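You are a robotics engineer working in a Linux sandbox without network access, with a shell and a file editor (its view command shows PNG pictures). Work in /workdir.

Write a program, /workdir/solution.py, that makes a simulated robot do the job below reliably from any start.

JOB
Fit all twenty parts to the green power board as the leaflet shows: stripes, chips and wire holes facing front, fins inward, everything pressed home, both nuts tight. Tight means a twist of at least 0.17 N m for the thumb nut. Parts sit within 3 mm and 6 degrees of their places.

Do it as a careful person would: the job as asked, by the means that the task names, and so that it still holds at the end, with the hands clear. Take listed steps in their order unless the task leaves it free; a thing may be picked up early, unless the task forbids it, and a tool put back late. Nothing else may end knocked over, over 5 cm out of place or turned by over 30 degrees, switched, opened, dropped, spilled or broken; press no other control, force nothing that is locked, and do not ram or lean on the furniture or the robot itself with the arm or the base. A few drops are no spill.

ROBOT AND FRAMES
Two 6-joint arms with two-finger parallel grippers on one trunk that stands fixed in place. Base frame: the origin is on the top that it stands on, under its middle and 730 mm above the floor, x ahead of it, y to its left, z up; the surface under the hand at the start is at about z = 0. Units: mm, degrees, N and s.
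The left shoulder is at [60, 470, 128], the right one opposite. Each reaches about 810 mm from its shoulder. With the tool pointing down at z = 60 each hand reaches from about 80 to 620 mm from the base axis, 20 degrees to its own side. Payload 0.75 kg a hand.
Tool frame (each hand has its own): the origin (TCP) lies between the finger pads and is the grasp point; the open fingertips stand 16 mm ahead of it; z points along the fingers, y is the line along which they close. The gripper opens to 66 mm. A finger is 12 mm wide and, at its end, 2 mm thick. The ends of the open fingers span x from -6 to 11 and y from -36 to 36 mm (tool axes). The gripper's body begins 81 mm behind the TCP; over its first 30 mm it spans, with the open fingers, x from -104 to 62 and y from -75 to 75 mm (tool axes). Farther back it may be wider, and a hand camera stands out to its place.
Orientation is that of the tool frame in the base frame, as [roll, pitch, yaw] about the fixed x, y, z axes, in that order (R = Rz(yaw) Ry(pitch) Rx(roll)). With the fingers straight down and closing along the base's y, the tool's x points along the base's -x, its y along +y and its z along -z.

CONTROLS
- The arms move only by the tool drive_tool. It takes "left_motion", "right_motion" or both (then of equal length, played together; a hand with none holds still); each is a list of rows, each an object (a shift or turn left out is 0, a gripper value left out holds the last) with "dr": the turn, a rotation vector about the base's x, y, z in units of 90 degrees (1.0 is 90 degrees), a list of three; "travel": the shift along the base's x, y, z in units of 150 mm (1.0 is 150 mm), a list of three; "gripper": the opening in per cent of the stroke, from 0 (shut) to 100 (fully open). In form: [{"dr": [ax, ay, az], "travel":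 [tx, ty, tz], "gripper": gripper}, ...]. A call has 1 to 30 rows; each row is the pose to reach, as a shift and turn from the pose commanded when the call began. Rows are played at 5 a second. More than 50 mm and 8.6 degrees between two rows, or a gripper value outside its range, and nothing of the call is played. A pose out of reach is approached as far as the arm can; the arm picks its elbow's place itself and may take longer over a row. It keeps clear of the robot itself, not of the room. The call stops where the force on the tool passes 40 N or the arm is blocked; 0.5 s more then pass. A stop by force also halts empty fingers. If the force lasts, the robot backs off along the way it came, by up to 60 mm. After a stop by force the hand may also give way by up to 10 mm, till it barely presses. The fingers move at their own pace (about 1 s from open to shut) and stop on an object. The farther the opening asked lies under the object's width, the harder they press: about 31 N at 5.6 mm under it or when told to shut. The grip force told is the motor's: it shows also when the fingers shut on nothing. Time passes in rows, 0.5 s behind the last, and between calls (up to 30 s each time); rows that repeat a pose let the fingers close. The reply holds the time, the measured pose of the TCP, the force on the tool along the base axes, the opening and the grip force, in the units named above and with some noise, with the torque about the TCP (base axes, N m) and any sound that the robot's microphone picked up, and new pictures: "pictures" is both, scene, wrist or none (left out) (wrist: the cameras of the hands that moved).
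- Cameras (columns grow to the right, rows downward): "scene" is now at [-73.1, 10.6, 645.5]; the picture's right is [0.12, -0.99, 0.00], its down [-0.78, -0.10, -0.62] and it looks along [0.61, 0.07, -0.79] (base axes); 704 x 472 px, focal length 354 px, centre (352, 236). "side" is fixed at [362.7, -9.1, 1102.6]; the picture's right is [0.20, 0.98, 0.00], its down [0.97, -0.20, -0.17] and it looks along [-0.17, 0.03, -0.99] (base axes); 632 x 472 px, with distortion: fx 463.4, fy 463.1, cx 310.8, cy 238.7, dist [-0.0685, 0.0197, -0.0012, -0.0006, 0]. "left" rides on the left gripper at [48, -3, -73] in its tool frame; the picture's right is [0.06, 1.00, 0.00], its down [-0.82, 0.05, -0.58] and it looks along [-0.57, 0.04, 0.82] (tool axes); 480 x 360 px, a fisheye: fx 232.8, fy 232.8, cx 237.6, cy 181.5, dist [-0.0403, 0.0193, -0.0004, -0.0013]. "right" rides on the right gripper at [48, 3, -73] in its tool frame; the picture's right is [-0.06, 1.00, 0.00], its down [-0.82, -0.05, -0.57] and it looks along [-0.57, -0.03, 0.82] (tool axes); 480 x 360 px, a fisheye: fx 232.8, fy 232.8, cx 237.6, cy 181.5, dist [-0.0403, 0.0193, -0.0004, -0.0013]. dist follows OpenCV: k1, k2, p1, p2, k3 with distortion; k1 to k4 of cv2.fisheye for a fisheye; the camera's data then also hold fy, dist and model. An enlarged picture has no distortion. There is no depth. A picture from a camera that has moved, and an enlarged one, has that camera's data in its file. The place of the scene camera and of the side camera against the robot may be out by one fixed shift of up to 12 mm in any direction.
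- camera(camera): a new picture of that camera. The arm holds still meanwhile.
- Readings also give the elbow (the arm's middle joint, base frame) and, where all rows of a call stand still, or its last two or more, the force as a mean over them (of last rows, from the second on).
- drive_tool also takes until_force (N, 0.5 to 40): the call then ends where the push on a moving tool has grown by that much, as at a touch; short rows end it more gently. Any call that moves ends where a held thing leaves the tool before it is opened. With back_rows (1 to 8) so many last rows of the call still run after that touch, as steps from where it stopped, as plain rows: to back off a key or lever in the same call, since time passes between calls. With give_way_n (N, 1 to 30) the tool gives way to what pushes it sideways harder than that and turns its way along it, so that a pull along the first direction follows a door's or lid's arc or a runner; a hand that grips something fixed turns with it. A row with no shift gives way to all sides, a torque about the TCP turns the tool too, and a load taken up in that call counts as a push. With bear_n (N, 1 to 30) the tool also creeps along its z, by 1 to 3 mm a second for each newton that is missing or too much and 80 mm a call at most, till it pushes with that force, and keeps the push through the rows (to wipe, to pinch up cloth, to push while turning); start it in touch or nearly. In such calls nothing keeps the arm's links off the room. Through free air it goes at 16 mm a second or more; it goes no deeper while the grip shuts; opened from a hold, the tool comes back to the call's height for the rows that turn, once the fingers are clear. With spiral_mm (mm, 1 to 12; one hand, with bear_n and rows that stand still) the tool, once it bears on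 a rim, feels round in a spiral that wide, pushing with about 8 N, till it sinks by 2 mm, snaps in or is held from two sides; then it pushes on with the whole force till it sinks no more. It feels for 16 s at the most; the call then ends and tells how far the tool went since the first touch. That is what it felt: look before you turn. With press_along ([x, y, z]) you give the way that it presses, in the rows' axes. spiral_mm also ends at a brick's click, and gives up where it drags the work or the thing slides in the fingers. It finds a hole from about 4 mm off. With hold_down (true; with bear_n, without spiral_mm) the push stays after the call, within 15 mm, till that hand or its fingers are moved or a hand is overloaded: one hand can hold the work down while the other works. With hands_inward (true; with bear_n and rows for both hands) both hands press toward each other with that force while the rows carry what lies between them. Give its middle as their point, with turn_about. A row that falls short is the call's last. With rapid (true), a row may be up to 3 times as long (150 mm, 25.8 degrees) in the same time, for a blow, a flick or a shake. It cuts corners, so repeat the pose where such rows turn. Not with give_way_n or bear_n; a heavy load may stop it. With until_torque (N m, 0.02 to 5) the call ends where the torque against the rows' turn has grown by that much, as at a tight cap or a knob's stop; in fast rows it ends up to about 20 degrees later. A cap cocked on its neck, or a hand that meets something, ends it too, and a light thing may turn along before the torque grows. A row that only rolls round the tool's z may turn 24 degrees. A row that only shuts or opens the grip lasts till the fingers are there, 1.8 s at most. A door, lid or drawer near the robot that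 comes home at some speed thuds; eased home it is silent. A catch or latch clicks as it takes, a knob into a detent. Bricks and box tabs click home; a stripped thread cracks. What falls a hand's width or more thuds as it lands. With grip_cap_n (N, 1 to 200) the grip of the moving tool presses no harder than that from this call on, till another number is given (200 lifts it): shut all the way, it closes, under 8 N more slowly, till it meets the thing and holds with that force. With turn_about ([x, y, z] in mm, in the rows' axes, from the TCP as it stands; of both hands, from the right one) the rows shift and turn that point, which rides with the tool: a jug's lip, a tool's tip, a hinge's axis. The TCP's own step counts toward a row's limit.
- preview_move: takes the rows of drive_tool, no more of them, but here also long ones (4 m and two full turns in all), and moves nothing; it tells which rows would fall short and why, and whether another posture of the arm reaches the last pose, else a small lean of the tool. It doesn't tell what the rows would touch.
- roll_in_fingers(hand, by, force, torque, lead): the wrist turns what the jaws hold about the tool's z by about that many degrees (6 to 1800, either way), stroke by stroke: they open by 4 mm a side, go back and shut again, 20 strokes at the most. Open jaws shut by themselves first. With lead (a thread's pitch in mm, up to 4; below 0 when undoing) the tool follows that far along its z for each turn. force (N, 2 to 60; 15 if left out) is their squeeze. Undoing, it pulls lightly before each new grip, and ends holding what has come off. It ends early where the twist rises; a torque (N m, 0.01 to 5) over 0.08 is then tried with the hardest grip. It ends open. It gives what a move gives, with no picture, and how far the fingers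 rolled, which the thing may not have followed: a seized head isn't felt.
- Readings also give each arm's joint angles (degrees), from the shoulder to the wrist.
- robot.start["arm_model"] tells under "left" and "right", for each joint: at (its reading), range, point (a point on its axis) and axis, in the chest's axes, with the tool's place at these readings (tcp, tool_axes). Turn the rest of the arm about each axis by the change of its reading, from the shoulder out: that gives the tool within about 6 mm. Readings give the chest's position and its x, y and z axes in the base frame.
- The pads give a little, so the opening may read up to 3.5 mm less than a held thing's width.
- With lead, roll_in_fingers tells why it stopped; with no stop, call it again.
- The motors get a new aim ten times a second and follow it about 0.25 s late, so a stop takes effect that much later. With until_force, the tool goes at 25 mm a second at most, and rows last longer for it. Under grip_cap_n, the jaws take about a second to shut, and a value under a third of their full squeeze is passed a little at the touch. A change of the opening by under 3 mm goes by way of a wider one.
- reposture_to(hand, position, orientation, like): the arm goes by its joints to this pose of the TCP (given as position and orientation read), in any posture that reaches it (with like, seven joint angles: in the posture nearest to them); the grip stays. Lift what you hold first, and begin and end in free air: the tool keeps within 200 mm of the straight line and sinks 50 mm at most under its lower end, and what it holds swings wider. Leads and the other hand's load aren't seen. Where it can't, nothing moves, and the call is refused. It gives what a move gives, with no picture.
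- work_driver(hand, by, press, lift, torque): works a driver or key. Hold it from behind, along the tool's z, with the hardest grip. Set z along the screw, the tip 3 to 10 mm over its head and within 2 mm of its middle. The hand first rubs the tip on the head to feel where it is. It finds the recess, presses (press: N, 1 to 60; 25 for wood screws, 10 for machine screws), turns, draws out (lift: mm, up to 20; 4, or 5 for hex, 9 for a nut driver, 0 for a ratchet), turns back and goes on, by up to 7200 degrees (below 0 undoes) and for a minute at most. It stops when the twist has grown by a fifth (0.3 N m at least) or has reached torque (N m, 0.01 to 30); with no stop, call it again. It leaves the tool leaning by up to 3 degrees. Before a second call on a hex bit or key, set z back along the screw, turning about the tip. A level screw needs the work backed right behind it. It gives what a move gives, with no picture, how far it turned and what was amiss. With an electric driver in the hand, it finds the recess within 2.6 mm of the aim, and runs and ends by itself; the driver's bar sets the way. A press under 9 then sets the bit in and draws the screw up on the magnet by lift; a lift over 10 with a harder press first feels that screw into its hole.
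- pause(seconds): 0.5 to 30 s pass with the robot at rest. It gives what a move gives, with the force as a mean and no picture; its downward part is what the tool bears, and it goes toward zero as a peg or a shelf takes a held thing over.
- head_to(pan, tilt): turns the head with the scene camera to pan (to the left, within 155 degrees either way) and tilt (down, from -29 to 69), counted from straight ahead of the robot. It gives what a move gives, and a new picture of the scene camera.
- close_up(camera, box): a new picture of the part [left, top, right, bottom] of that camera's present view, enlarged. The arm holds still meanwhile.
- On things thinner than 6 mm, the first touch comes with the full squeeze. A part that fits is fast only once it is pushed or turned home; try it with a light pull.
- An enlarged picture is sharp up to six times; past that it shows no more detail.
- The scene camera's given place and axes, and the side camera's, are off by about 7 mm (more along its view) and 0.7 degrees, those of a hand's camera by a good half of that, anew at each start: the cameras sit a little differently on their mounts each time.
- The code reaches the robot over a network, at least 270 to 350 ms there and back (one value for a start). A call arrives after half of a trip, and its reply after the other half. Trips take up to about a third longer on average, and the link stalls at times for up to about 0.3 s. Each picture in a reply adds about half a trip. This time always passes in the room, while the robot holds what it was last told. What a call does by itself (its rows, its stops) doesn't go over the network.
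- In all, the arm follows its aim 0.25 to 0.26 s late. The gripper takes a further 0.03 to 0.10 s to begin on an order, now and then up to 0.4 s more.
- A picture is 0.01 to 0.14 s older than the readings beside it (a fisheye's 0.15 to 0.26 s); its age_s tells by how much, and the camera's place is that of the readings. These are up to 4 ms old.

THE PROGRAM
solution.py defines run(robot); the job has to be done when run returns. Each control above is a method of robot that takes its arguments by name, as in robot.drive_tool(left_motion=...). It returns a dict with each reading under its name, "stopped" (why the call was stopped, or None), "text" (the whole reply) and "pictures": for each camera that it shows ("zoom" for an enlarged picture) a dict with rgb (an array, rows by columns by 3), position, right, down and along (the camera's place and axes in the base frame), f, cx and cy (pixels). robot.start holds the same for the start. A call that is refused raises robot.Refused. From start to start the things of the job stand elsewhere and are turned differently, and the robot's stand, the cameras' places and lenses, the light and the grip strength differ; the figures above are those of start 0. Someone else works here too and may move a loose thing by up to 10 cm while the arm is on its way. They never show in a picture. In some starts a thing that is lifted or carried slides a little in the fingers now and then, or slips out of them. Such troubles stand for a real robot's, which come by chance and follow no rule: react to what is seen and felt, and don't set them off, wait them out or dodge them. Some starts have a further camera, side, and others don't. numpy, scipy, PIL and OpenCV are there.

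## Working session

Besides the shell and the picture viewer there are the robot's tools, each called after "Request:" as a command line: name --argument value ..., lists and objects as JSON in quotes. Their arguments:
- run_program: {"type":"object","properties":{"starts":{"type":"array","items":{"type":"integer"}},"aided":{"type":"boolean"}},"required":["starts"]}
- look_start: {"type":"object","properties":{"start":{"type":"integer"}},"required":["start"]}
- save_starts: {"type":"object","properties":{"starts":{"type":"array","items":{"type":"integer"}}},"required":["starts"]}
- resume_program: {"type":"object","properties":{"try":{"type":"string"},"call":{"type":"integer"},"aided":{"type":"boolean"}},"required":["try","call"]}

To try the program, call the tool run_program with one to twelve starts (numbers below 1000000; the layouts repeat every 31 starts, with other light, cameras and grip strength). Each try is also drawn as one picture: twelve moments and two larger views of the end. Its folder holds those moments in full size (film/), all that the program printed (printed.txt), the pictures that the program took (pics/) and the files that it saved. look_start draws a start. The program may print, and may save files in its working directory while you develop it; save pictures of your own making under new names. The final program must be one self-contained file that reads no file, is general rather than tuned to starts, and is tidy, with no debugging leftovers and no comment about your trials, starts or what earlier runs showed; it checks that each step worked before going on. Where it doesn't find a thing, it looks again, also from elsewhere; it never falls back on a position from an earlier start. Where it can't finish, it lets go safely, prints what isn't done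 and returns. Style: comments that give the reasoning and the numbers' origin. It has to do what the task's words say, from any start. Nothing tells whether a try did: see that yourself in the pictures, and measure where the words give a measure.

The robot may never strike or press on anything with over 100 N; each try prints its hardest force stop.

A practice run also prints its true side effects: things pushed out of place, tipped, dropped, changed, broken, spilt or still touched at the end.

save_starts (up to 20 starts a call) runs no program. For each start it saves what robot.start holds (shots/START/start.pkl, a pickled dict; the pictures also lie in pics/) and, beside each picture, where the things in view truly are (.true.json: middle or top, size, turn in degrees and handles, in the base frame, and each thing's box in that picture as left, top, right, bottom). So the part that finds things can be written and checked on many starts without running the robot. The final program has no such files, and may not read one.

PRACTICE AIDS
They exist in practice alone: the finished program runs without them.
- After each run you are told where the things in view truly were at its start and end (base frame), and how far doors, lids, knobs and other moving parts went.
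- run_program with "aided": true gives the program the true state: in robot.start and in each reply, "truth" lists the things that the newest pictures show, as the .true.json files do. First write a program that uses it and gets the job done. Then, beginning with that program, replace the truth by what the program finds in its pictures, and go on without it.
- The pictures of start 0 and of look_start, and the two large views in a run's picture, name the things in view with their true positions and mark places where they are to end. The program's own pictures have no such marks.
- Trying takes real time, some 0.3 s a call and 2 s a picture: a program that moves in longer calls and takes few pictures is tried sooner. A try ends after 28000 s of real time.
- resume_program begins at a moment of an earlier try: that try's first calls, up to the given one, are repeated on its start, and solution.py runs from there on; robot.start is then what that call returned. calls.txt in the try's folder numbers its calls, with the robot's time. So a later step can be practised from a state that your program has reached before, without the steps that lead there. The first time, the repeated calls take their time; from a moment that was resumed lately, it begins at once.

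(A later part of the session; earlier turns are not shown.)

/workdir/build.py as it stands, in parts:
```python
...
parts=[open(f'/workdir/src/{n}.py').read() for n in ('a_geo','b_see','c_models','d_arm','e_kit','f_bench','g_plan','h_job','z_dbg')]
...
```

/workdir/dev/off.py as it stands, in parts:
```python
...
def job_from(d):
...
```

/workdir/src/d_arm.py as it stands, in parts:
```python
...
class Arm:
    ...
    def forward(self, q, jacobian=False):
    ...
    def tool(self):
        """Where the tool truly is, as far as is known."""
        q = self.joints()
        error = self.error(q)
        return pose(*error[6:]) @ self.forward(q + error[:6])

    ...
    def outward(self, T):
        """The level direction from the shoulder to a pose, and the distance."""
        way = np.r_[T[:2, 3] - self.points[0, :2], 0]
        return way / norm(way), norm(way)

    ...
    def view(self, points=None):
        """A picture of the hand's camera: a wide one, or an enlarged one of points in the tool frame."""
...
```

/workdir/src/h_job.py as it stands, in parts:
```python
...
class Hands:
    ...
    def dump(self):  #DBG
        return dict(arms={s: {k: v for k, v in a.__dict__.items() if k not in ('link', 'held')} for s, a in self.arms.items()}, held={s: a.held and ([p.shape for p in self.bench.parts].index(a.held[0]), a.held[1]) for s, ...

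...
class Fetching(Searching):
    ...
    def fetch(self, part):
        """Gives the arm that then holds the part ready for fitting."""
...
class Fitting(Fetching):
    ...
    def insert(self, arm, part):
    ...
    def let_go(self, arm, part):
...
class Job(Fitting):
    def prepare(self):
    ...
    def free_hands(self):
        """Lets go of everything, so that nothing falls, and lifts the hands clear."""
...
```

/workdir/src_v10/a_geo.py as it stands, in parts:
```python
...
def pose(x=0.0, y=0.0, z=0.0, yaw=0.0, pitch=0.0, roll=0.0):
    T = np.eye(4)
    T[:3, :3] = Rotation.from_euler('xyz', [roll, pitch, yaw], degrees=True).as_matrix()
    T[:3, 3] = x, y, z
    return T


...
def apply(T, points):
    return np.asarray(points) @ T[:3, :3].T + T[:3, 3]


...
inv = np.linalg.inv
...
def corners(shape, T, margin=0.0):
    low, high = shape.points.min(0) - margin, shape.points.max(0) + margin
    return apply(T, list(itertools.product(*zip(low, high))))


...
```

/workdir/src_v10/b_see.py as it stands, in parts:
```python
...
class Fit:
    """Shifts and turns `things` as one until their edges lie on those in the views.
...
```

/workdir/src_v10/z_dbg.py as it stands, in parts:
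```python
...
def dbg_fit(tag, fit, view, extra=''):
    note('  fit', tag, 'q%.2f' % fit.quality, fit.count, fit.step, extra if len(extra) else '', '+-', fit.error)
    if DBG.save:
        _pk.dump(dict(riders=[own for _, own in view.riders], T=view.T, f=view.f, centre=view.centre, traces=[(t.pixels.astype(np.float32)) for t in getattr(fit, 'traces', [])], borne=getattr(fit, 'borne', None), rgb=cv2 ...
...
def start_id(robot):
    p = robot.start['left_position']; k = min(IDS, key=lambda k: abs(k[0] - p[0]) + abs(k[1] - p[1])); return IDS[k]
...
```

View /workdir/tmp/m.png

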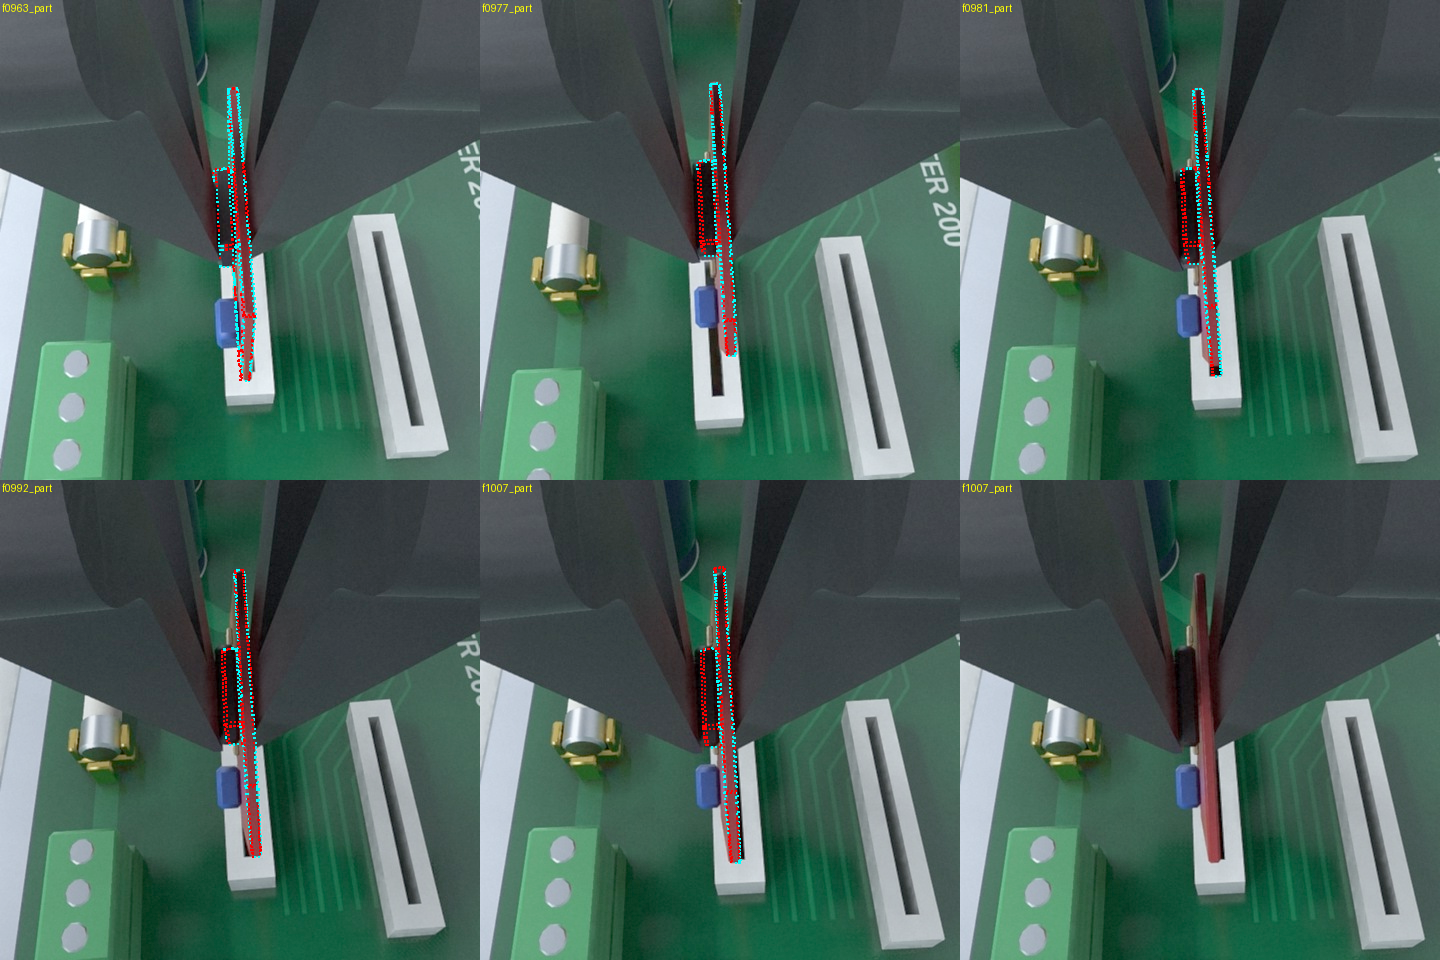

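```bash
cd /workdir; cat > dev/mv.py <<'E'
import pickle,glob,numpy as np,sys
np.set_printoptions(precision=2,suppress=True,linewidth=200)
def load(d):
    out=[]
    with open(d+'/moves.pk','rb') as f:
        while True:
            try: out.append(pickle.load(f))
            except EOFError: return out
if __name__=='__main__':
  for d in sorted(glob.glob('/workdir/runs/04[12]_start*')):
    M=load(d)
    for side in ('left','right'):
        m=[x for x in M if x[1]==side]
        # pairs of successive short free moves in which a joint reversed: half the jump of (actual - commanded) is the play
        res=[[] for _ in range(6)]
        for a,b in zip(m,m[1:]):
            if a[2] and b[2] and not b[3] and a[4]==b[4] and not a[12] and not b[12] and b[0]-a[0]<=3 and np.abs(a[8]-b[8])[:3].max()<4:
                for j in range(6):
                    ma,mb=a[8][j]-a[5][j],b[8][j]-b[5][j]
                    if ma*mb<0 and min(abs(ma),abs(mb))>0.08 and a[7][j]*ma>0 and b[7][j]*mb>0:
                        res[j].append(-np.sign(mb)*((b[8]-b[9])[j]-(a[8]-a[9])[j])/2)
        print(d[-11:],side[0],' '.join('%5.2f±%.2f(%2d)'%(np.median(r),np.std(r),len(r)) if r else '     -        ' for r in res))
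E
python dev/mv.py
```

```text
041_start12 l  0.06±0.07(13)  0.84±0.18( 6)  0.46±0.10( 6)  0.08±0.09(22)  0.25±0.10(11)  0.15±0.15(23)
041_start12 r  0.09±0.11( 2)  0.97±0.16( 5)  0.24±0.14( 9)  0.11±0.07(11)  0.10±0.16(10)  0.08±0.06(12)
041_start13 l  0.16±0.04( 3)  0.89±0.15( 7)  0.26±0.13(16)  0.08±0.05(25)  0.13±0.12(12)  0.07±0.12(21)
041_start13 r  0.08±0.11( 4)  1.00±0.14( 2)  0.31±0.17( 3)  0.10±0.09(18)  0.16±0.15( 6)  0.14±0.13(12)
041_start14 l  0.01±0.09( 7)  0.81±0.28(10)  0.31±0.19(17)  0.10±0.09(30)  0.14±0.16(16)  0.09±0.10(24)
041_start14 r  0.07±0.05( 8)  0.91±0.24( 4)  0.39±0.18(13)  0.05±0.08(37)  0.14±0.10(20)  0.16±0.13(15)
041_start15 l  0.07±0.11(12)  0.90±0.19( 7)  0.29±0.18(20)  0.14±0.07(26)  0.14±0.19(18)  0.10±0.10(28)
041_start15 r  0.04±0.13( 9)  0.94±0.18( 5)  0.18±0.21(13)  0.06±0.12(27)  0.01±0.20( 9)  0.12±0.11(16)
041_start16 l  0.04±0.05( 7)  0.96±0.20( 6)  0.37±0.28(15)  0.07±0.06(41)  0.10±0.16(18)  0.09±0.09(33)
041_start16 r  0.07±0.04( 6)  0.88±0.23( 6)  0.32±0.07( 2)  0.09±0.10(14)  0.08±0.04( 4)  0.08±0.12(10)
041_start17 l  0.16±0.06( 5)  0.95±0.25( 7)  0.29±0.15(17)  0.09±0.08(23)  0.11±0.16(16)  0.12±0.10(28)
041_start17 r  0.08±0.10( 4)  0.74±0.00( 1)  0.29±0.10( 4)  0.11±0.14( 9)  0.18±0.10( 4)  0.13±0.08(11)
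041_start18 l  0.08±0.04(10)  0.83±0.13( 4)  0.37±0.25(10)  0.07±0.12(28)  0.16±0.24(12)  0.10±0.14(25)
041_start18 r  0.16±0.00( 1)  0.87±0.09( 3)  0.21±0.20(14)  0.14±0.07(10)  0.10±0.16(13)  0.15±0.08(10)
041_start19 l  0.07±0.07(13)  1.03±0.28(10)  0.37±0.21(15)  0.12±0.10(36)  0.12±0.14(20)  0.07±0.10(36)
041_start19 r  0.12±0.09( 5)  0.85±0.12( 5)  0.31±0.17( 5)  0.11±0.09(18)  0.08±0.17( 4)  0.13±0.11(20)
041_start20 l  0.09±0.09( 6)  0.82±0.34( 5)  0.40±0.25(11)  0.09±0.10(26)  0.18±0.12(11)  0.13±0.11(24)
041_start20 r  0.10±0.04( 2)  1.07±0.18( 3)  0.27±0.16(10)  0.11±0.10(19)  0.05±0.13( 9)  0.04±0.10(18)
041_start21 l  0.06±0.10( 5)  0.63±0.21( 3)  0.29±0.14(13)  0.11±0.08(30)  0.07±0.16(16)  0.10±0.12(34)
041_start21 r  0.18±0.00( 1)  0.84±0.11( 2)  0.29±0.15( 7)  0.17±0.10( 7)  0.17±0.09( 9)  0.09±0.13(15)
041_start22 l  0.03±0.09( 4)  0.94±0.14( 6)  0.42±0.17(11)  0.08±0.08(36)  0.23±0.17(15)  0.03±0.14(32)
041_start22 r  0.05±0.05( 4)  0.80±0.23( 6)  0.16±0.09( 8)  0.03±0.08(17)  0.05±0.11( 9)  0.09±0.11( 8)
041_start23 l  0.05±0.05( 8)  1.12±0.27( 6)  0.32±0.20(22)  0.10±0.08(35)  0.20±0.16(19)  0.07±0.10(23)
041_start23 r  0.15±0.03( 3)  1.04±0.12( 4)  0.38±0.13( 9)  0.06±0.07(15)  0.13±0.10(11)  0.15±0.09(13)
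042_start43 l  0.11±0.07( 8)  0.82±0.18( 6)  0.41±0.21( 6)  0.10±0.11(36)  0.10±0.14(18)  0.11±0.13(25)
042_start43 r  0.19±0.00( 1)  1.05±0.18( 6)  0.27±0.09(10)  0.11±0.10(12)  0.10±0.09(10)  0.12±0.10(12)
042_start44 l  0.13±0.05( 3)  0.97±0.17( 7)  0.34±0.13(13)  0.06±0.08(22)  0.15±0.15(12)  0.12±0.10(19)
042_start44 r  0.12±0.07( 6)  0.88±0.14( 5)  0.23±0.18(11)  0.09±0.12(21)  0.10±0.21( 8)  0.09±0.11(22)
042_start45 l -0.01±0.12(11)  1.04±0.20( 9)  0.24±0.22(24)  0.10±0.05(35)  0.11±0.21(14)  0.10±0.11(25)
042_start45 r  0.08±0.06( 8)  1.17±0.32( 7)  0.35±0.18(10)  0.08±0.10(27)  0.09±0.17(12)  0.15±0.19(23)
042_start46 l  0.04±0.06( 6)  1.02±0.06( 2)  0.26±0.18(16)  0.13±0.09(22)  0.08±0.17( 9)  0.06±0.12(31)
042_start46 r  0.02±0.09( 3)  1.18±0.12( 4)  0.22±0.11( 9)  0.08±0.09(16)  0.05±0.12( 7)  0.08±0.13(15)
042_start47 l      -          0.94±0.06( 2)  0.38±0.29( 8)  0.12±0.11(25)  0.17±0.21( 7)  0.06±0.15(23)
042_start47 r  0.04±0.15( 6)  1.02±0.25(12)  0.26±0.20(12)  0.08±0.12(20)  0.08±0.16(21)  0.02±0.12(21)
042_start48 l  0.16±0.10( 5)  0.85±0.09( 4)  0.38±0.15(10)  0.09±0.09(24)  0.22±0.14( 9)  0.07±0.12(19)
042_start48 r  0.10±0.06( 5)  0.84±0.20( 6)  0.25±0.17(12)  0.10±0.09(17)  0.12±0.09(10)  0.08±0.14(20)
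042_start49 l  0.02±0.08(10)  1.14±0.26( 6)  0.34±0.19(11)  0.11±0.10(39)  0.18±0.15(14)  0.06±0.16(31)
042_start49 r  0.10±0.07( 4)  1.11±0.11( 4)  0.31±0.09( 9)  0.09±0.12(27)  0.14±0.14(11)  0.08±0.16(22)
042_start50 l  0.08±0.09(17)  0.84±0.19(16)  0.39±0.21(18)  0.09±0.10(40)  0.17±0.11(19)  0.07±0.16(34)
042_start50 r  0.07±0.12( 8)  0.87±0.11( 4)  0.27±0.17(14)  0.16±0.09(19)  0.16±0.14(18)  0.11±0.13(23)
042_start51 l  0.10±0.07(15)  0.87±0.19(20)  0.37±0.20(15)  0.09±0.15(61)  0.14±0.13(28)  0.10±0.15(51)
042_start51 r  0.15±0.05( 2)  1.11±0.00( 1)  0.25±0.13( 7)  0.11±0.08(12)  0.11±0.17( 4)  0.08±0.12(18)
042_start52 l  0.07±0.05( 4)  0.94±0.08( 3)  0.25±0.09( 3)  0.13±0.07( 5)  0.06±0.00( 1)  0.11±0.13(12)
042_start52 r  0.14±0.00( 1)  0.78±0.00( 1)  0.27±0.20( 5)  0.06±0.11(10)  0.11±0.15( 7)  0.11±0.12(15)
042_start53 l  0.08±0.08( 8)  0.76±0.25( 7)  0.39±0.23(23)  0.09±0.07(38)  0.15±0.18(28)  0.06±0.11(46)
042_start53 r  0.01±0.07( 9)  0.91±0.10( 3)  0.29±0.13( 7)  0.09±0.05(16)  0.29±0.12( 7)  0.04±0.13(19)
042_start54 l  0.07±0.06( 7)  1.15±0.23( 9)  0.21±0.25(21)  0.10±0.07(29)  0.11±0.19(20)  0.19±0.12(19)
042_start54 r  0.13±0.12( 2)  0.99±0.04( 4)  0.32±0.13( 5)  0.08±0.07(14)  0.09±0.19( 7)  0.10±0.10(10)
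```

```bash
cd /workdir/dev; cat > mv2.py <<'E'
from off import *
from mv import load
import collections
rows=[]
for d in sorted(glob.glob('/workdir/runs/04[12]_start*')):
    M=load(d)
    job=job_from(pickle.load(open(sorted(glob.glob(d+'/s*_before0.state'))[0],'rb')))
    for side in ('left','right'):
        arm=job.arms[side]; m=[x for x in M if x[1]==side]
        for a,b in zip(m,m[1:]):
            if a[2] and not b[3] and not a[12] and not b[12] and b[0]-a[0]<=3 and np.abs(a[8]-b[5]).max()<0.15 and (b[2] or b[11]==5 and b[4]):
                T0,T1,Ta=arm.forward(b[5]),arm.forward(b[6]),arm.forward(b[8])
                tip=np.array([2.5,0,35 if b[4] else 16]); e=apply(Ta,tip)-apply(T1,tip); want=apply(T1,tip)-apply(T0,tip)
                out=arm.outward(T1)[0]; tan=np.cross([0,0,1],out)
                la=np.clip(a[7]/0.1,-1,1); lb=np.clip(b[7]/0.1,-1,1)
                rows.append((d[-11:],b[0],b[2],b[4],e@out,e@tan,e[2],want@out,want@tan,want[2],la,lb,b[8]-b[6],b[6]-b[5],a[8]-a[6],a[3],arm.outward(T1)[1]))
pickle.dump(rows,open('/workdir/tmp/mv.pk','wb'))
E
python mv2.py; cat > mv3.py <<'E'
import pickle,numpy as np
np.set_printoptions(precision=2,suppress=True,linewidth=200)
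rows=pickle.load(open('/workdir/tmp/mv.pk','rb'))
def show(name,sel):
    r=[x for x in rows if sel(x)]
    if not r: return
    e=np.array([x[4:7] for x in r]); dq=np.array([x[12] for x in r]); l=np.hypot(e[:,0],e[:,1])
    print('%-44s n%5d mean %s sd %s lat50/90 %s  dq mean %s sd %s'%(name,len(r),e.mean(0),e.std(0),np.percentile(l,[50,90]),dq.mean(0)[:3],dq.std(0)[:3]))
for free in (True,False):
  for big in (0,1):
    for rev in (0,1):
        show(f'free{free} desc{">4" if big else "<4"} sh.rev{rev}',lambda x:x[2]==free and not x[15] and (x[9]<-4)==big and abs(x[9])<12 and (x[10][1]*x[11][1]<0.5)==rev)
for rev in (0,1):
  for erev in (0,1):
    show(f'sink sh.rev{rev} el.rev{erev}',lambda x:not x[2] and (x[10][1]*x[11][1]<0.5)==rev and (x[10][2]*x[11][2]<0.5)==erev)
    show(f'free sh.rev{rev} el.rev{erev}',lambda x:x[2] and not x[15] and abs(x[9])<25 and (x[10][1]*x[11][1]<0.5)==rev and (x[10][2]*x[11][2]<0.5)==erev)
E
python mv3.py
```

```text
freeTrue desc<4 sh.rev0                      n  776 mean [-0.23 -0.06 -1.3 ] sd [0.87 0.7  2.09] lat50/90 [0.87 1.76]  dq mean [ 0.01  0.14 -0.  ] sd [0.08 0.21 0.25]
freeTrue desc<4 sh.rev1                      n  632 mean [-0.11  0.01 -0.62] sd [0.86 0.72 1.8 ] lat50/90 [0.92 1.74]  dq mean [-0.    0.08 -0.02] sd [0.09 0.2  0.26]
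freeTrue desc>4 sh.rev0                      n  712 mean [ 0.13 -0.03 -0.02] sd [0.6  0.68 1.23] lat50/90 [0.71 1.4 ]  dq mean [ 0.01  0.01 -0.02] sd [0.12 0.21 0.19]
freeTrue desc>4 sh.rev1                      n  114 mean [-0.12 -0.14 -0.85] sd [0.91 0.87 2.83] lat50/90 [0.99 1.99]  dq mean [-0.03  0.12 -0.09] sd [0.09 0.34 0.34]
freeFalse desc>4 sh.rev0                     n  202 mean [0.25 0.02 1.02] sd [0.49 0.47 1.36] lat50/90 [0.53 0.97]  dq mean [-0.01 -0.08 -0.07] sd [0.06 0.18 0.26]
freeFalse desc>4 sh.rev1                     n  294 mean [0.21 0.06 0.94] sd [0.65 0.5  1.71] lat50/90 [0.62 1.3 ]  dq mean [-0.   -0.09 -0.04] sd [0.06 0.19 0.31]
sink sh.rev0 el.rev0                         n  143 mean [0.3  0.03 1.16] sd [0.75 0.51 1.41] lat50/90 [0.56 1.1 ]  dq mean [-0.02 -0.09 -0.1 ] sd [0.07 0.19 0.24]
free sh.rev0 el.rev0                         n 1363 mean [-0.01 -0.04 -0.54] sd [0.69 0.71 1.69] lat50/90 [0.76 1.54]  dq mean [ 0.01  0.07 -0.02] sd [0.11 0.22 0.23]
sink sh.rev0 el.rev1                         n   65 mean [ 0.29 -0.06  0.78] sd [0.43 0.47 1.4 ] lat50/90 [0.49 1.06]  dq mean [-0.   -0.07 -0.05] sd [0.06 0.17 0.29]
free sh.rev0 el.rev1                         n  449 mean [-0.15 -0.01 -0.8 ] sd [0.93 0.75 1.84] lat50/90 [0.97 1.82]  dq mean [ 0.01  0.1  -0.04] sd [0.09 0.2  0.25]
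sink sh.rev1 el.rev0                         n  170 mean [0.15 0.03 0.97] sd [0.57 0.48 1.66] lat50/90 [0.56 1.23]  dq mean [ 0.   -0.1  -0.03] sd [0.05 0.2  0.28]
free sh.rev1 el.rev0                         n  423 mean [-0.18  0.   -1.15] sd [0.88 0.8  2.3 ] lat50/90 [0.98 1.95]  dq mean [-0.01  0.15 -0.05] sd [0.1  0.27 0.29]
sink sh.rev1 el.rev1                         n  124 mean [0.3 0.1 0.9] sd [0.73 0.52 1.78] lat50/90 [0.69 1.4 ]  dq mean [-0.   -0.07 -0.07] sd [0.06 0.19 0.35]
free sh.rev1 el.rev1                         n  359 mean [-0.03 -0.03 -0.23] sd [0.83 0.7  1.43] lat50/90 [0.89 1.7 ]  dq mean [-0.    0.04 -0.02] sd [0.08 0.16 0.26]
```

```bash
cd /workdir/dev; cat cards.py; python cards.py card 040 041 042 | cut -c1-190
```

```text
import sys,glob,re,numpy as np
def vec(l): return np.array(re.search(r'\[([^\]]*)\]',l).group(1).split(),float)
for r in sys.argv[2:]:
    for f in sorted(glob.glob(f'/workdir/runs/{r}_*/log.txt')):
        name='';row=[];lasth=None
        for l in open(f):
            m=re.search(r' GRIP (.*?) \[',l)
            if m: name=m.group(1); row=[]
            if not re.search(sys.argv[1],name): continue
            if ' hold ' in l: lasth=vec(l)
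            if ' sink ' in l: v=vec(l); row.append('(%.1f %.1f %.1f)'%tuple(v[:3]))
            if 'SPIRAL' in l: row.append('SP%.1f'%float(l.split()[-1]))
            if ' pressed ' in l: w=l.split(); row.append('p%s:%.1f'%(w[3],float(w[4])))
            if ' drive ' in l and 'snap' in l: row.append('SNAP')
            if ('RETRY' in l or 'RESULT' in l) and row:
                print(f.split('/')[-2].replace('_start','_'),name[:4],'h',lasth[[0,2,3,4]].round(1),*row,'FAIL' if 'RETRY' in l else 'ok %s'%vec(l)[[1,2,3]].round(1)); row=[]
040_62 red  h [-0.3  0.4  1.4 -0.3] (0.2 0.8 5.8) (-0.1 0.8 2.0) (-0.1 0.8 1.0) SNAP p12:-2.8 ok [ 0.1 -1.2 -0.8]
040_62 blue h [ 0.5  1.7  1.4 -0.9] (0.6 0.1 5.0) (0.7 0.5 2.0) (0.7 0.5 1.9) SNAP p12:-1.4 ok [ 0.  -0.2  1.2]
040_63 red  h [ 0.6 -0.9  0.6 -0.6] (-0.1 -0.5 5.6) (-0.2 0.7 3.9) SNAP p12:-0.4 ok [-0.1  0.8  0.7]
040_63 blue h [-1.5  3.8  0.9 -7.8] (0.3 0.2 5.4) p12:2.1 p18:1.9 p25:1.4 FAIL
040_63 blue h [ 0.7 -0.9  0.7 -7.6] (-0.3 0.2 5.3) (-0.2 0.7 3.3) SNAP p12:-0.6 ok [-0.1  2.   1. ]
040_64 red  h [ 0.3 -0.2  0.6 -0.3] (0.4 0.5 6.0) (-0.3 0.2 3.2) SNAP p12:-2.6 ok [-0.1 -0.3  0.8]
040_64 blue h [-0.7  0.7  1.1 -1.2] (-0.2 0.6 5.1) (-0.2 0.6 2.4) (-0.2 1.0 0.7) SNAP p12:-2.1 ok [ 0.  -0.   0.6]
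040_65 red  h [ 0.5 -0.4  1.2 -0.6] (-0.3 -0.2 5.1) (-0.2 0.7 2.5) (-0.1 0.6 2.4) SNAP p12:-1.5 ok [-0.  -1.3 -0.5]
040_65 blue h [ 0.2  0.1  1.2 -0.3] (-0.1 -0.1 6.9) (0.2 0.2 4.6) SNAP p12:-1.0 ok [-0.  -0.3  0.9]
040_66 red  h [-0.1 -1.2  0.3 -0.4] (-0.1 1.5 6.2) (0.1 1.3 4.8) SNAP p12:-0.8 ok [0.  0.2 0.4]
040_66 blue h [ 0.5  0.5  0.3 -0.4] (0.1 0.5 5.9) (0.3 0.9 2.8) (0.3 0.9 2.6) SNAP p12:-1.6 ok [ 0.2  0.1 -0.6]
040_67 red  h [ 0.2 -0.   0.9 -0.9] (0.2 0.8 3.1) SNAP (0.2 0.9 0.2) ok [ 0.2  0.7 -0.5]
040_67 blue h [-0.1 -0.1  0.6 -0.2] (-0.2 1.8 6.0) (0.1 0.7 2.8) (0.1 0.9 1.2) SNAP p12:-1.0 ok [ 0.2 -0.   0.6]
040_68 red  h [-0.2 -0.8  0.8 -0.7] (0.2 0.7 5.9) (-0.1 0.6 3.9) SNAP p12:0.0 ok [0.2 0.8 0. ]
040_68 blue h [-0.4 -0.7  1.  -1. ] (0.4 -0.2 6.3) (0.6 0.5 3.9) SNAP p12:-0.2 ok [-0.   0.1  0.1]
040_69 red  h [ 0.2 -0.8  0.3  0.4] (-0.1 -0.1 5.2) (-0.3 -0.2 3.3) SNAP p12:-1.5 ok [-0.1 -0.5  1.1]
040_69 blue h [-0.5  0.5  0.4 -0.3] (-0.2 -0.6 5.3) (-0.2 0.4 2.9) (-0.1 0.4 2.7) SNAP p12:-2.1 ok [ 0.1 -0.8 -1. ]
040_71 red  h [-1.   1.1 -1.4 -0. ] (-0.9 -1.9 6.6) (-0.4 1.4 4.1) p12:1.6 p18:1.3 p25:0.7 FAIL
040_71 red  h [-0.8 -1.  -1.5 -4.5] (0.1 -1.6 7.7) (-0.0 -0.8 4.3) (0.0 -0.3 4.0) p12:2.6 p18:1.6 p25:0.6 FAIL
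040_71 red  h [-1.8  1.   1.9 -3.4] (-1.8 -0.6 7.5) (-1.3 -1.5 1.3) (-2.0 -2.4 -0.1) p12:-1.4 p18:-1.5 p25:-2.4 FAIL
040_71 red  h [-1.8  1.2  1.8 -1. ] (-0.7 -0.1 7.0) (-1.5 0.3 1.3) (-1.0 0.0 -0.5) p12:-3.0 p18:-3.3 p25:-3.6 FAIL
040_71 red  h [-2.2  3.  -1.7 -4.8] (0.2 0.5 3.5) (0.3 0.3 3.3) p12:3.2 p18:2.8 p25:2.3 FAIL
040_71 red  h [-1.6  1.6 -2.6 -1. ] (1.1 -0.3 6.6) SNAP (1.0 -1.2 -0.7) ok [-0.2 -0.1  0.3]
040_71 blue h [-0.6 -0.   1.  -0.8] (-0.2 0.5 5.6) (-0.1 0.8 3.2) SNAP p12:-1.3 ok [ 0.1 -0.2 -0.1]
040_72 red  h [-0.4 -0.7  1.1 -0.4] (0.3 1.2 6.3) (0.4 0.3 2.7) (0.3 0.5 1.6) SNAP p12:-0.7 ok [-0.   0.4  0.4]
040_72 blue h [-0.6  0.8  1.1 -0.2] (0.1 0.6 5.9) (-0.1 0.7 0.8) SNAP p12:-1.4 ok [-0.   0.4 -0.1]
040_73 red  h [ 0.8  0.8  1.5 -0.2] (0.9 1.6 6.5) (0.5 0.7 1.4) SNAP (0.5 0.5 -0.5) ok [0.2 0.1 0.1]
040_73 blue h [-0.8  2.   1.5 -0.2] (0.2 0.2 5.8) (0.2 0.7 2.8) (0.3 0.8 2.4) SNAP p12:-1.9 ok [0.2 0.  0.5]
041_12 red  h [ 0.4  0.1  1.2 -0.1] (0.1 0.7 5.0) (0.2 0.8 3.2) SNAP p12:-1.4 ok [0.2 0.2 0.2]
041_12 blue h [-0.   3.   2.2 -0.7] (0.1 0.1 4.1) (0.6 0.5 0.4) SNAP p12:-2.1 ok [0.  0.4 0.2]
041_13 red  h [-1.  -0.   2.  -0.2] (0.6 0.4 6.3) (0.6 0.7 3.2) (0.7 0.6 3.0) SNAP p12:-0.8 ok [ 0.  -0.7 -0.4]
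041_13 blue h [-0.4  0.9  0.6 -0.2] (0.0 -0.2 6.5) (0.1 0.0 3.3) (0.1 0.9 1.8) SNAP p12:-1.2 ok [ 0.1 -0.2 -0.7]
041_14 red  h [ 0.2  6.1 -0.1 -0.8] (-0.1 0.7 8.1) (0.2 1.1 4.7) (0.1 0.9 2.6) (-0.0 0.9 2.6) SNAP p12:-1.2 ok [ 0.2 -0.2 -0.5]
041_14 blue h [1.3 1.2 1.5 0.1] (0.3 1.6 5.6) (0.6 0.9 1.9) (0.6 0.8 1.6) SNAP p12:-2.2 ok [ 0.2 -0.1 -0.2]
041_15 red  h [ 1.   0.1  0.7 -0.1] (0.3 -0.3 7.5) (0.1 0.9 3.6) (0.2 0.9 2.5) SNAP p12:-1.7 ok [-0.   0.1  0.5]
041_15 blue h [-0.2  0.2  0.8 -0.4] (0.1 -0.2 6.9) (0.0 0.2 3.7) (0.4 0.8 1.2) (0.3 0.7 0.7) SNAP p12:-0.9 ok [-0.  -0.1 -0. ]
041_16 red  h [1.6 0.2 1.3 0.3] (0.1 -0.3 5.0) (0.6 0.2 3.6) SNAP p12:-1.0 ok [-0.1  0.3  1. ]
041_16 blue h [-1.5  1.6  1.4 -0.6] (0.2 0.8 5.7) (0.1 1.0 1.4) (0.3 0.9 0.9) SNAP p12:-1.9 ok [-0.1  0.  -0.8]
041_17 red  h [ 0.6 -1.   0.6 -1. ] (-0.4 -0.2 5.3) (-0.0 0.1 2.8) SNAP (-0.2 0.5 0.6) ok [ 0.1  0.3 -0.3]
041_17 blue h [-0.2  0.2  0.5 -0.7] (0.1 0.0 5.3) (-0.3 0.5 3.6) SNAP p12:-1.0 ok [ 0.  -0.1 -0.8]
041_18 red  h [-0.1  0.5  0.5 -0.1] (-0.2 0.5 3.9) (-0.4 0.9 0.8) SNAP p12:-2.2 ok [ 0.  -0.2  0.5]
041_18 blue h [-0.6 -1.6  0.3 -0.8] (-0.7 1.1 7.4) (-0.1 1.1 2.9) (0.0 1.1 2.4) SNAP p12:-0.4 ok [0.2 0.3 0.3]
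041_19 red  h [-0.2 -0.1  0.9  1.1] (-0.1 0.1 4.7) (-0.2 0.4 3.7) SNAP p12:-1.1 ok [0.1 0.5 1. ]
041_19 blue h [-1.2  1.8  1.4  0.6] (-0.3 -0.9 6.0) (0.2 -0.1 2.9) (0.4 -0.1 2.7) SNAP p12:-1.2 ok [ 0.1 -0.5  0.5]
041_20 red  h [ 0.2  0.5  1.6 -0.8] (0.5 0.8 6.7) (0.5 1.1 3.6) (0.6 1.1 3.5) SNAP p12:-1.1 ok [-0.   0.2  0.5]
041_20 blue h [ 0.   0.4  1.4 -0.2] (0.4 0.6 5.8) (0.6 0.8 4.4) SNAP p12:-1.1 ok [ 0.2  0.7 -0.2]
041_21 red  h [ 1.  -0.2  1.1 -0.5] (-0.1 -0.3 5.5) (0.3 -0.3 1.4) (0.4 -0.2 1.2) SNAP p12:-1.1 ok [-0.  -0.5  0.4]
041_21 blue h [-0.3 -0.2  0.8 -0.8] (0.3 0.2 6.3) (0.4 0.8 1.7) (0.2 0.7 0.6) SNAP p12:-1.3 ok [0.3 0.3 0. ]
041_22 red  h [-0.1  0.9  1.6 -0.3] (0.4 -0.1 6.3) (0.4 0.8 4.0) SNAP p12:-0.9 ok [0.2 0.4 1.1]
041_22 blue h [-0.2  1.9  1.9  0. ] (0.2 0.4 4.7) (0.3 0.3 2.6) (0.3 0.9 1.3) SNAP p12:-1.4 ok [0.1 0.4 0.4]
041_23 red  h [ 0.3 -0.3  1.8 -0.7] (0.4 0.2 5.9) (0.9 0.7 3.8) SNAP p12:-0.7 ok [0.1 1.1 0.2]
041_23 blue h [-0.2  0.   1.7  0.2] (0.3 -0.2 6.7) (0.5 0.3 3.4) (0.5 0.5 3.2) SNAP p12:-1.1 ok [ 0.  -0.1 -0.4]
042_43 red  h [ 0.1 -0.7  0.5  1. ] (-0.3 0.8 6.6) (-0.3 -0.0 3.1) (-0.3 -0.1 3.0) SNAP p12:-0.6 ok [ 0.  -0.1  0.6]
042_43 blue h [ 0.1 -0.5  0.6 -0.6] (0.0 -0.7 4.1) (-0.1 -0.2 3.3) SNAP p12:-1.4 ok [-0.  -0.6  0.5]
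042_44 red  h [-0.5  0.4  0.8 -0.8] (0.4 0.1 5.8) (0.0 0.8 2.8) (0.1 0.8 2.6) SNAP p12:-0.4 ok [0.3 0.2 0.2]
042_44 blue h [ 0.2  0.2  0.9 -0.3] (0.2 0.6 5.7) (0.0 0.6 2.9) (0.1 0.7 2.8) SNAP p12:-0.8 ok [ 0.1  0.  -0.2]
042_45 red  h [ 0.6  0.8  1.1 -0.4] (0.1 0.1 6.6) (-0.1 0.3 2.5) (-0.1 0.2 2.5) SNAP p12:-0.9 ok [-0.  -0.3  1.2]
042_45 blue h [-0.6  0.6  1.2  0.4] (-0.4 -0.7 4.4) (-0.0 0.4 2.4) (-0.0 0.3 2.0) SNAP p12:-2.5 ok [0.1 0.1 0.3]
042_46 red  h [ 1.  -0.6  0.6 -0.2] (-0.2 -0.1 5.3) (-0.3 0.6 2.3) (-0.1 0.5 2.2) SNAP p12:-1.4 ok [ 0.1 -0.4 -0.4]
042_46 blue h [ 0.7 -0.1  0.6  0.2] (-0.3 -0.3 3.6) (0.0 -0.3 2.9) SNAP p12:-1.4 ok [-0.2 -0.9  1. ]
042_47 red  h [-0.2 -0.3  0.9 -0.1] (0.3 -0.3 7.2) (0.3 0.2 4.9) SNAP p12:-0.8 ok [-0.   0.3  0.8]
042_47 blue h [ 0.3  3.3  1.8 -1.5] (-0.0 0.3 6.2) (0.7 0.5 3.9) SNAP p12:-0.6 ok [0.1 0.6 0.6]
042_48 red  h [0.5 0.5 1.7 0.1] (0.7 0.2 5.5) (0.4 1.0 3.2) SNAP p12:-1.2 ok [-0.1 -0.1  0.8]
042_48 blue h [-0.3  0.1  1.4 -0.1] (0.0 0.0 5.8) (0.0 0.6 2.8) (0.1 0.6 2.7) SNAP p12:-1.6 ok [ 0.1 -0.1  0.3]
042_49 red  h [ 0.9 -0.6  1.3 -1.2] (-0.1 -1.1 6.6) (-0.1 -0.1 4.0) SNAP p12:-0.4 ok [-0.1 -0.3  0.2]
042_49 blue h [-0.6  0.2  1.3  0.9] (0.4 -0.4 2.6) SNAP (0.3 -0.4 -0.6) ok [-0.1  0.3  1.2]
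042_50 red  h [ 0.4 -0.8  0.4 -0.6] (-0.3 2.2 6.5) (0.1 3.0 6.2) SP4.1 (-0.0 4.4 3.6) p12:3.6 p18:2.7 p25:0.7 FAIL
042_50 red  h [-1.6 -0.2  3.1  0.1] (-0.5 1.1 6.3) (0.4 1.7 6.1) SP-1.1 p12:-1.9 p18:-2.6 p25:-3.5 FAIL
042_50 red  h [-2.7  0.8  2.8 -0.9] (-0.6 1.1 6.1) (0.2 1.7 4.2) p12:-4.9 p18:-5.4 p25:-5.7 FAIL
042_50 red  h [-2.4  0.3  2.9  0.9] (-0.1 0.6 5.1) (0.3 1.5 4.6) p12:-5.1 p18:-5.1 p25:-5.1 FAIL
042_50 red  h [ 2.  10.8 -1.2  5.5] (0.4 0.1 4.3) (-0.3 -0.8 -0.5) p12:-4.4 p18:-4.6 p25:-5.0 FAIL
042_50 red  h [ 5.3  3.2 -1.3  9.9] (0.4 1.0 5.1) (0.2 -0.2 0.8) p12:-2.5 p18:-2.6 p25:-3.0 FAIL
042_50 red  h [ 0.1  0.5  1.8 -1. ] (0.4 0.5 5.6) (0.0 0.6 1.0) (0.0 0.6 0.9) SNAP p12:-0.9 ok [-0.1 -0.1  0.1]
042_50 blue h [-1.5  0.3  1.8 -0.2] (0.3 -0.4 6.3) (0.3 -0.3 3.1) (0.6 0.1 1.5) SNAP p12:-0.9 ok [ 0.  -0.5  0.6]
042_51 red  h [-0.1 -0.8  0.7 -0.8] (0.1 -0.4 5.6) (-0.2 0.5 2.9) (-0.2 0.5 2.8) SNAP p12:-1.3 ok [0.1 0.4 0. ]
042_51 blue h [1.2 0.8 1.  0.2] (0.0 0.9 6.7) (0.5 1.4 6.4) SP3.3 p12:2.5 p18:1.5 p25:0.9 FAIL
042_51 blue h [ 1.3 -2.5  1.6  0.9] (0.4 0.5 7.7) (0.7 1.0 7.4) SP3.2 p12:2.8 p18:2.8 p25:2.3 FAIL
042_51 blue h [-0.3 -1.6  3.2  0.8] (0.5 -0.2 4.6) (0.7 -0.3 2.1) (1.0 -0.3 2.1) p12:1.7 p18:1.4 p25:1.3 FAIL
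042_51 blue h [ 0.4 -2.9  3.8  2.4] (0.6 2.3 12.3) SP5.2 (1.8 3.4 5.0) p12:2.1 p18:1.9 p25:2.5 FAIL
042_51 blue h [ 0.7  4.  -0.8 -3.4] (-0.7 -1.1 10.9) SP7.6 FAIL
042_51 blue h [ 0.   7.8 -0.2 -3.9] (-0.3 -0.3 6.1) (-0.0 -0.8 1.8) (0.0 -0.5 1.8) p12:-1.0 p18:-1.2 p25:-1.6 FAIL
042_51 blue h [-0.3  2.  -1.9 -1. ] (0.2 0.4 5.7) (0.3 -0.5 3.1) SNAP p12:-1.3 ok [ 0.1 -0.9 -0.1]
042_53 red  h [-0.4 -0.6  1.3 -0.8] (0.2 0.9 5.3) (0.6 0.8 2.4) (0.4 0.7 1.9) SNAP p12:-1.0 ok [-0.   0.   0.7]
042_53 blue h [-0.4  0.6  1.2 -0.2] (1.1 0.3 5.5) (0.7 0.7 2.7) (0.6 0.8 2.5) SNAP p12:-0.8 ok [0.1 0.6 0.2]
```

```bash
cd /workdir; cat > exp/e15.py <<'E'
class Test(Job):
    bias = 0.0
    def over_place(self, arm, part, height):
        return pose(y=self.bias) @ super().over_place(arm, part, height)

    def look(self, arm, part, tag):
        place = self.bench.place(part)
        v = self.bench.view(corners(part.shape, place, 8))
        dbg_fit('head' + tag, Fit([v], [(part.shape, arm.tool() @ arm.held[1])], [], place, [0.01] * 6), v)
        v = arm.view(apply(inv(arm.tool()), corners(part.shape, place, 4)))
        dbg_fit('hand' + tag, Fit([v], [(part.shape, arm.tool() @ arm.held[1])], [], place, [0.01] * 6), v)

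    def press_home(self, arm, part):
        ok = super().press_home(arm, part)
        if not ok: self.look(arm, part, 'fail')
        return ok

    def sight_place(self, arm, part, doubt):
        self.looks += 1
        if self.looks > 2: self.bias = 0.0
        return super().sight_place(arm, part, doubt)


def run(robot):
    job = Test(robot); job.prepare()
    k = start_id(robot)
    for part in job.bench.parts[18:]:
        try:
            arm = job.fetch(part)
            job.looks, job.bias = 0, (2.5, -2.2, 1.8)[k % 3]
            job.insert(arm, part)
            job.let_go(arm, part); part.state = 'fitted'
            print(part.name, 'ok after', job.looks // 2)
        except Trouble as e:
            print(part.name, e); part.state = 'lost'
            job.free_hands()
    job.free_hands()
E
python build.py exp/e15.py; cp -r src src_v11
```

```text
(no output)
```

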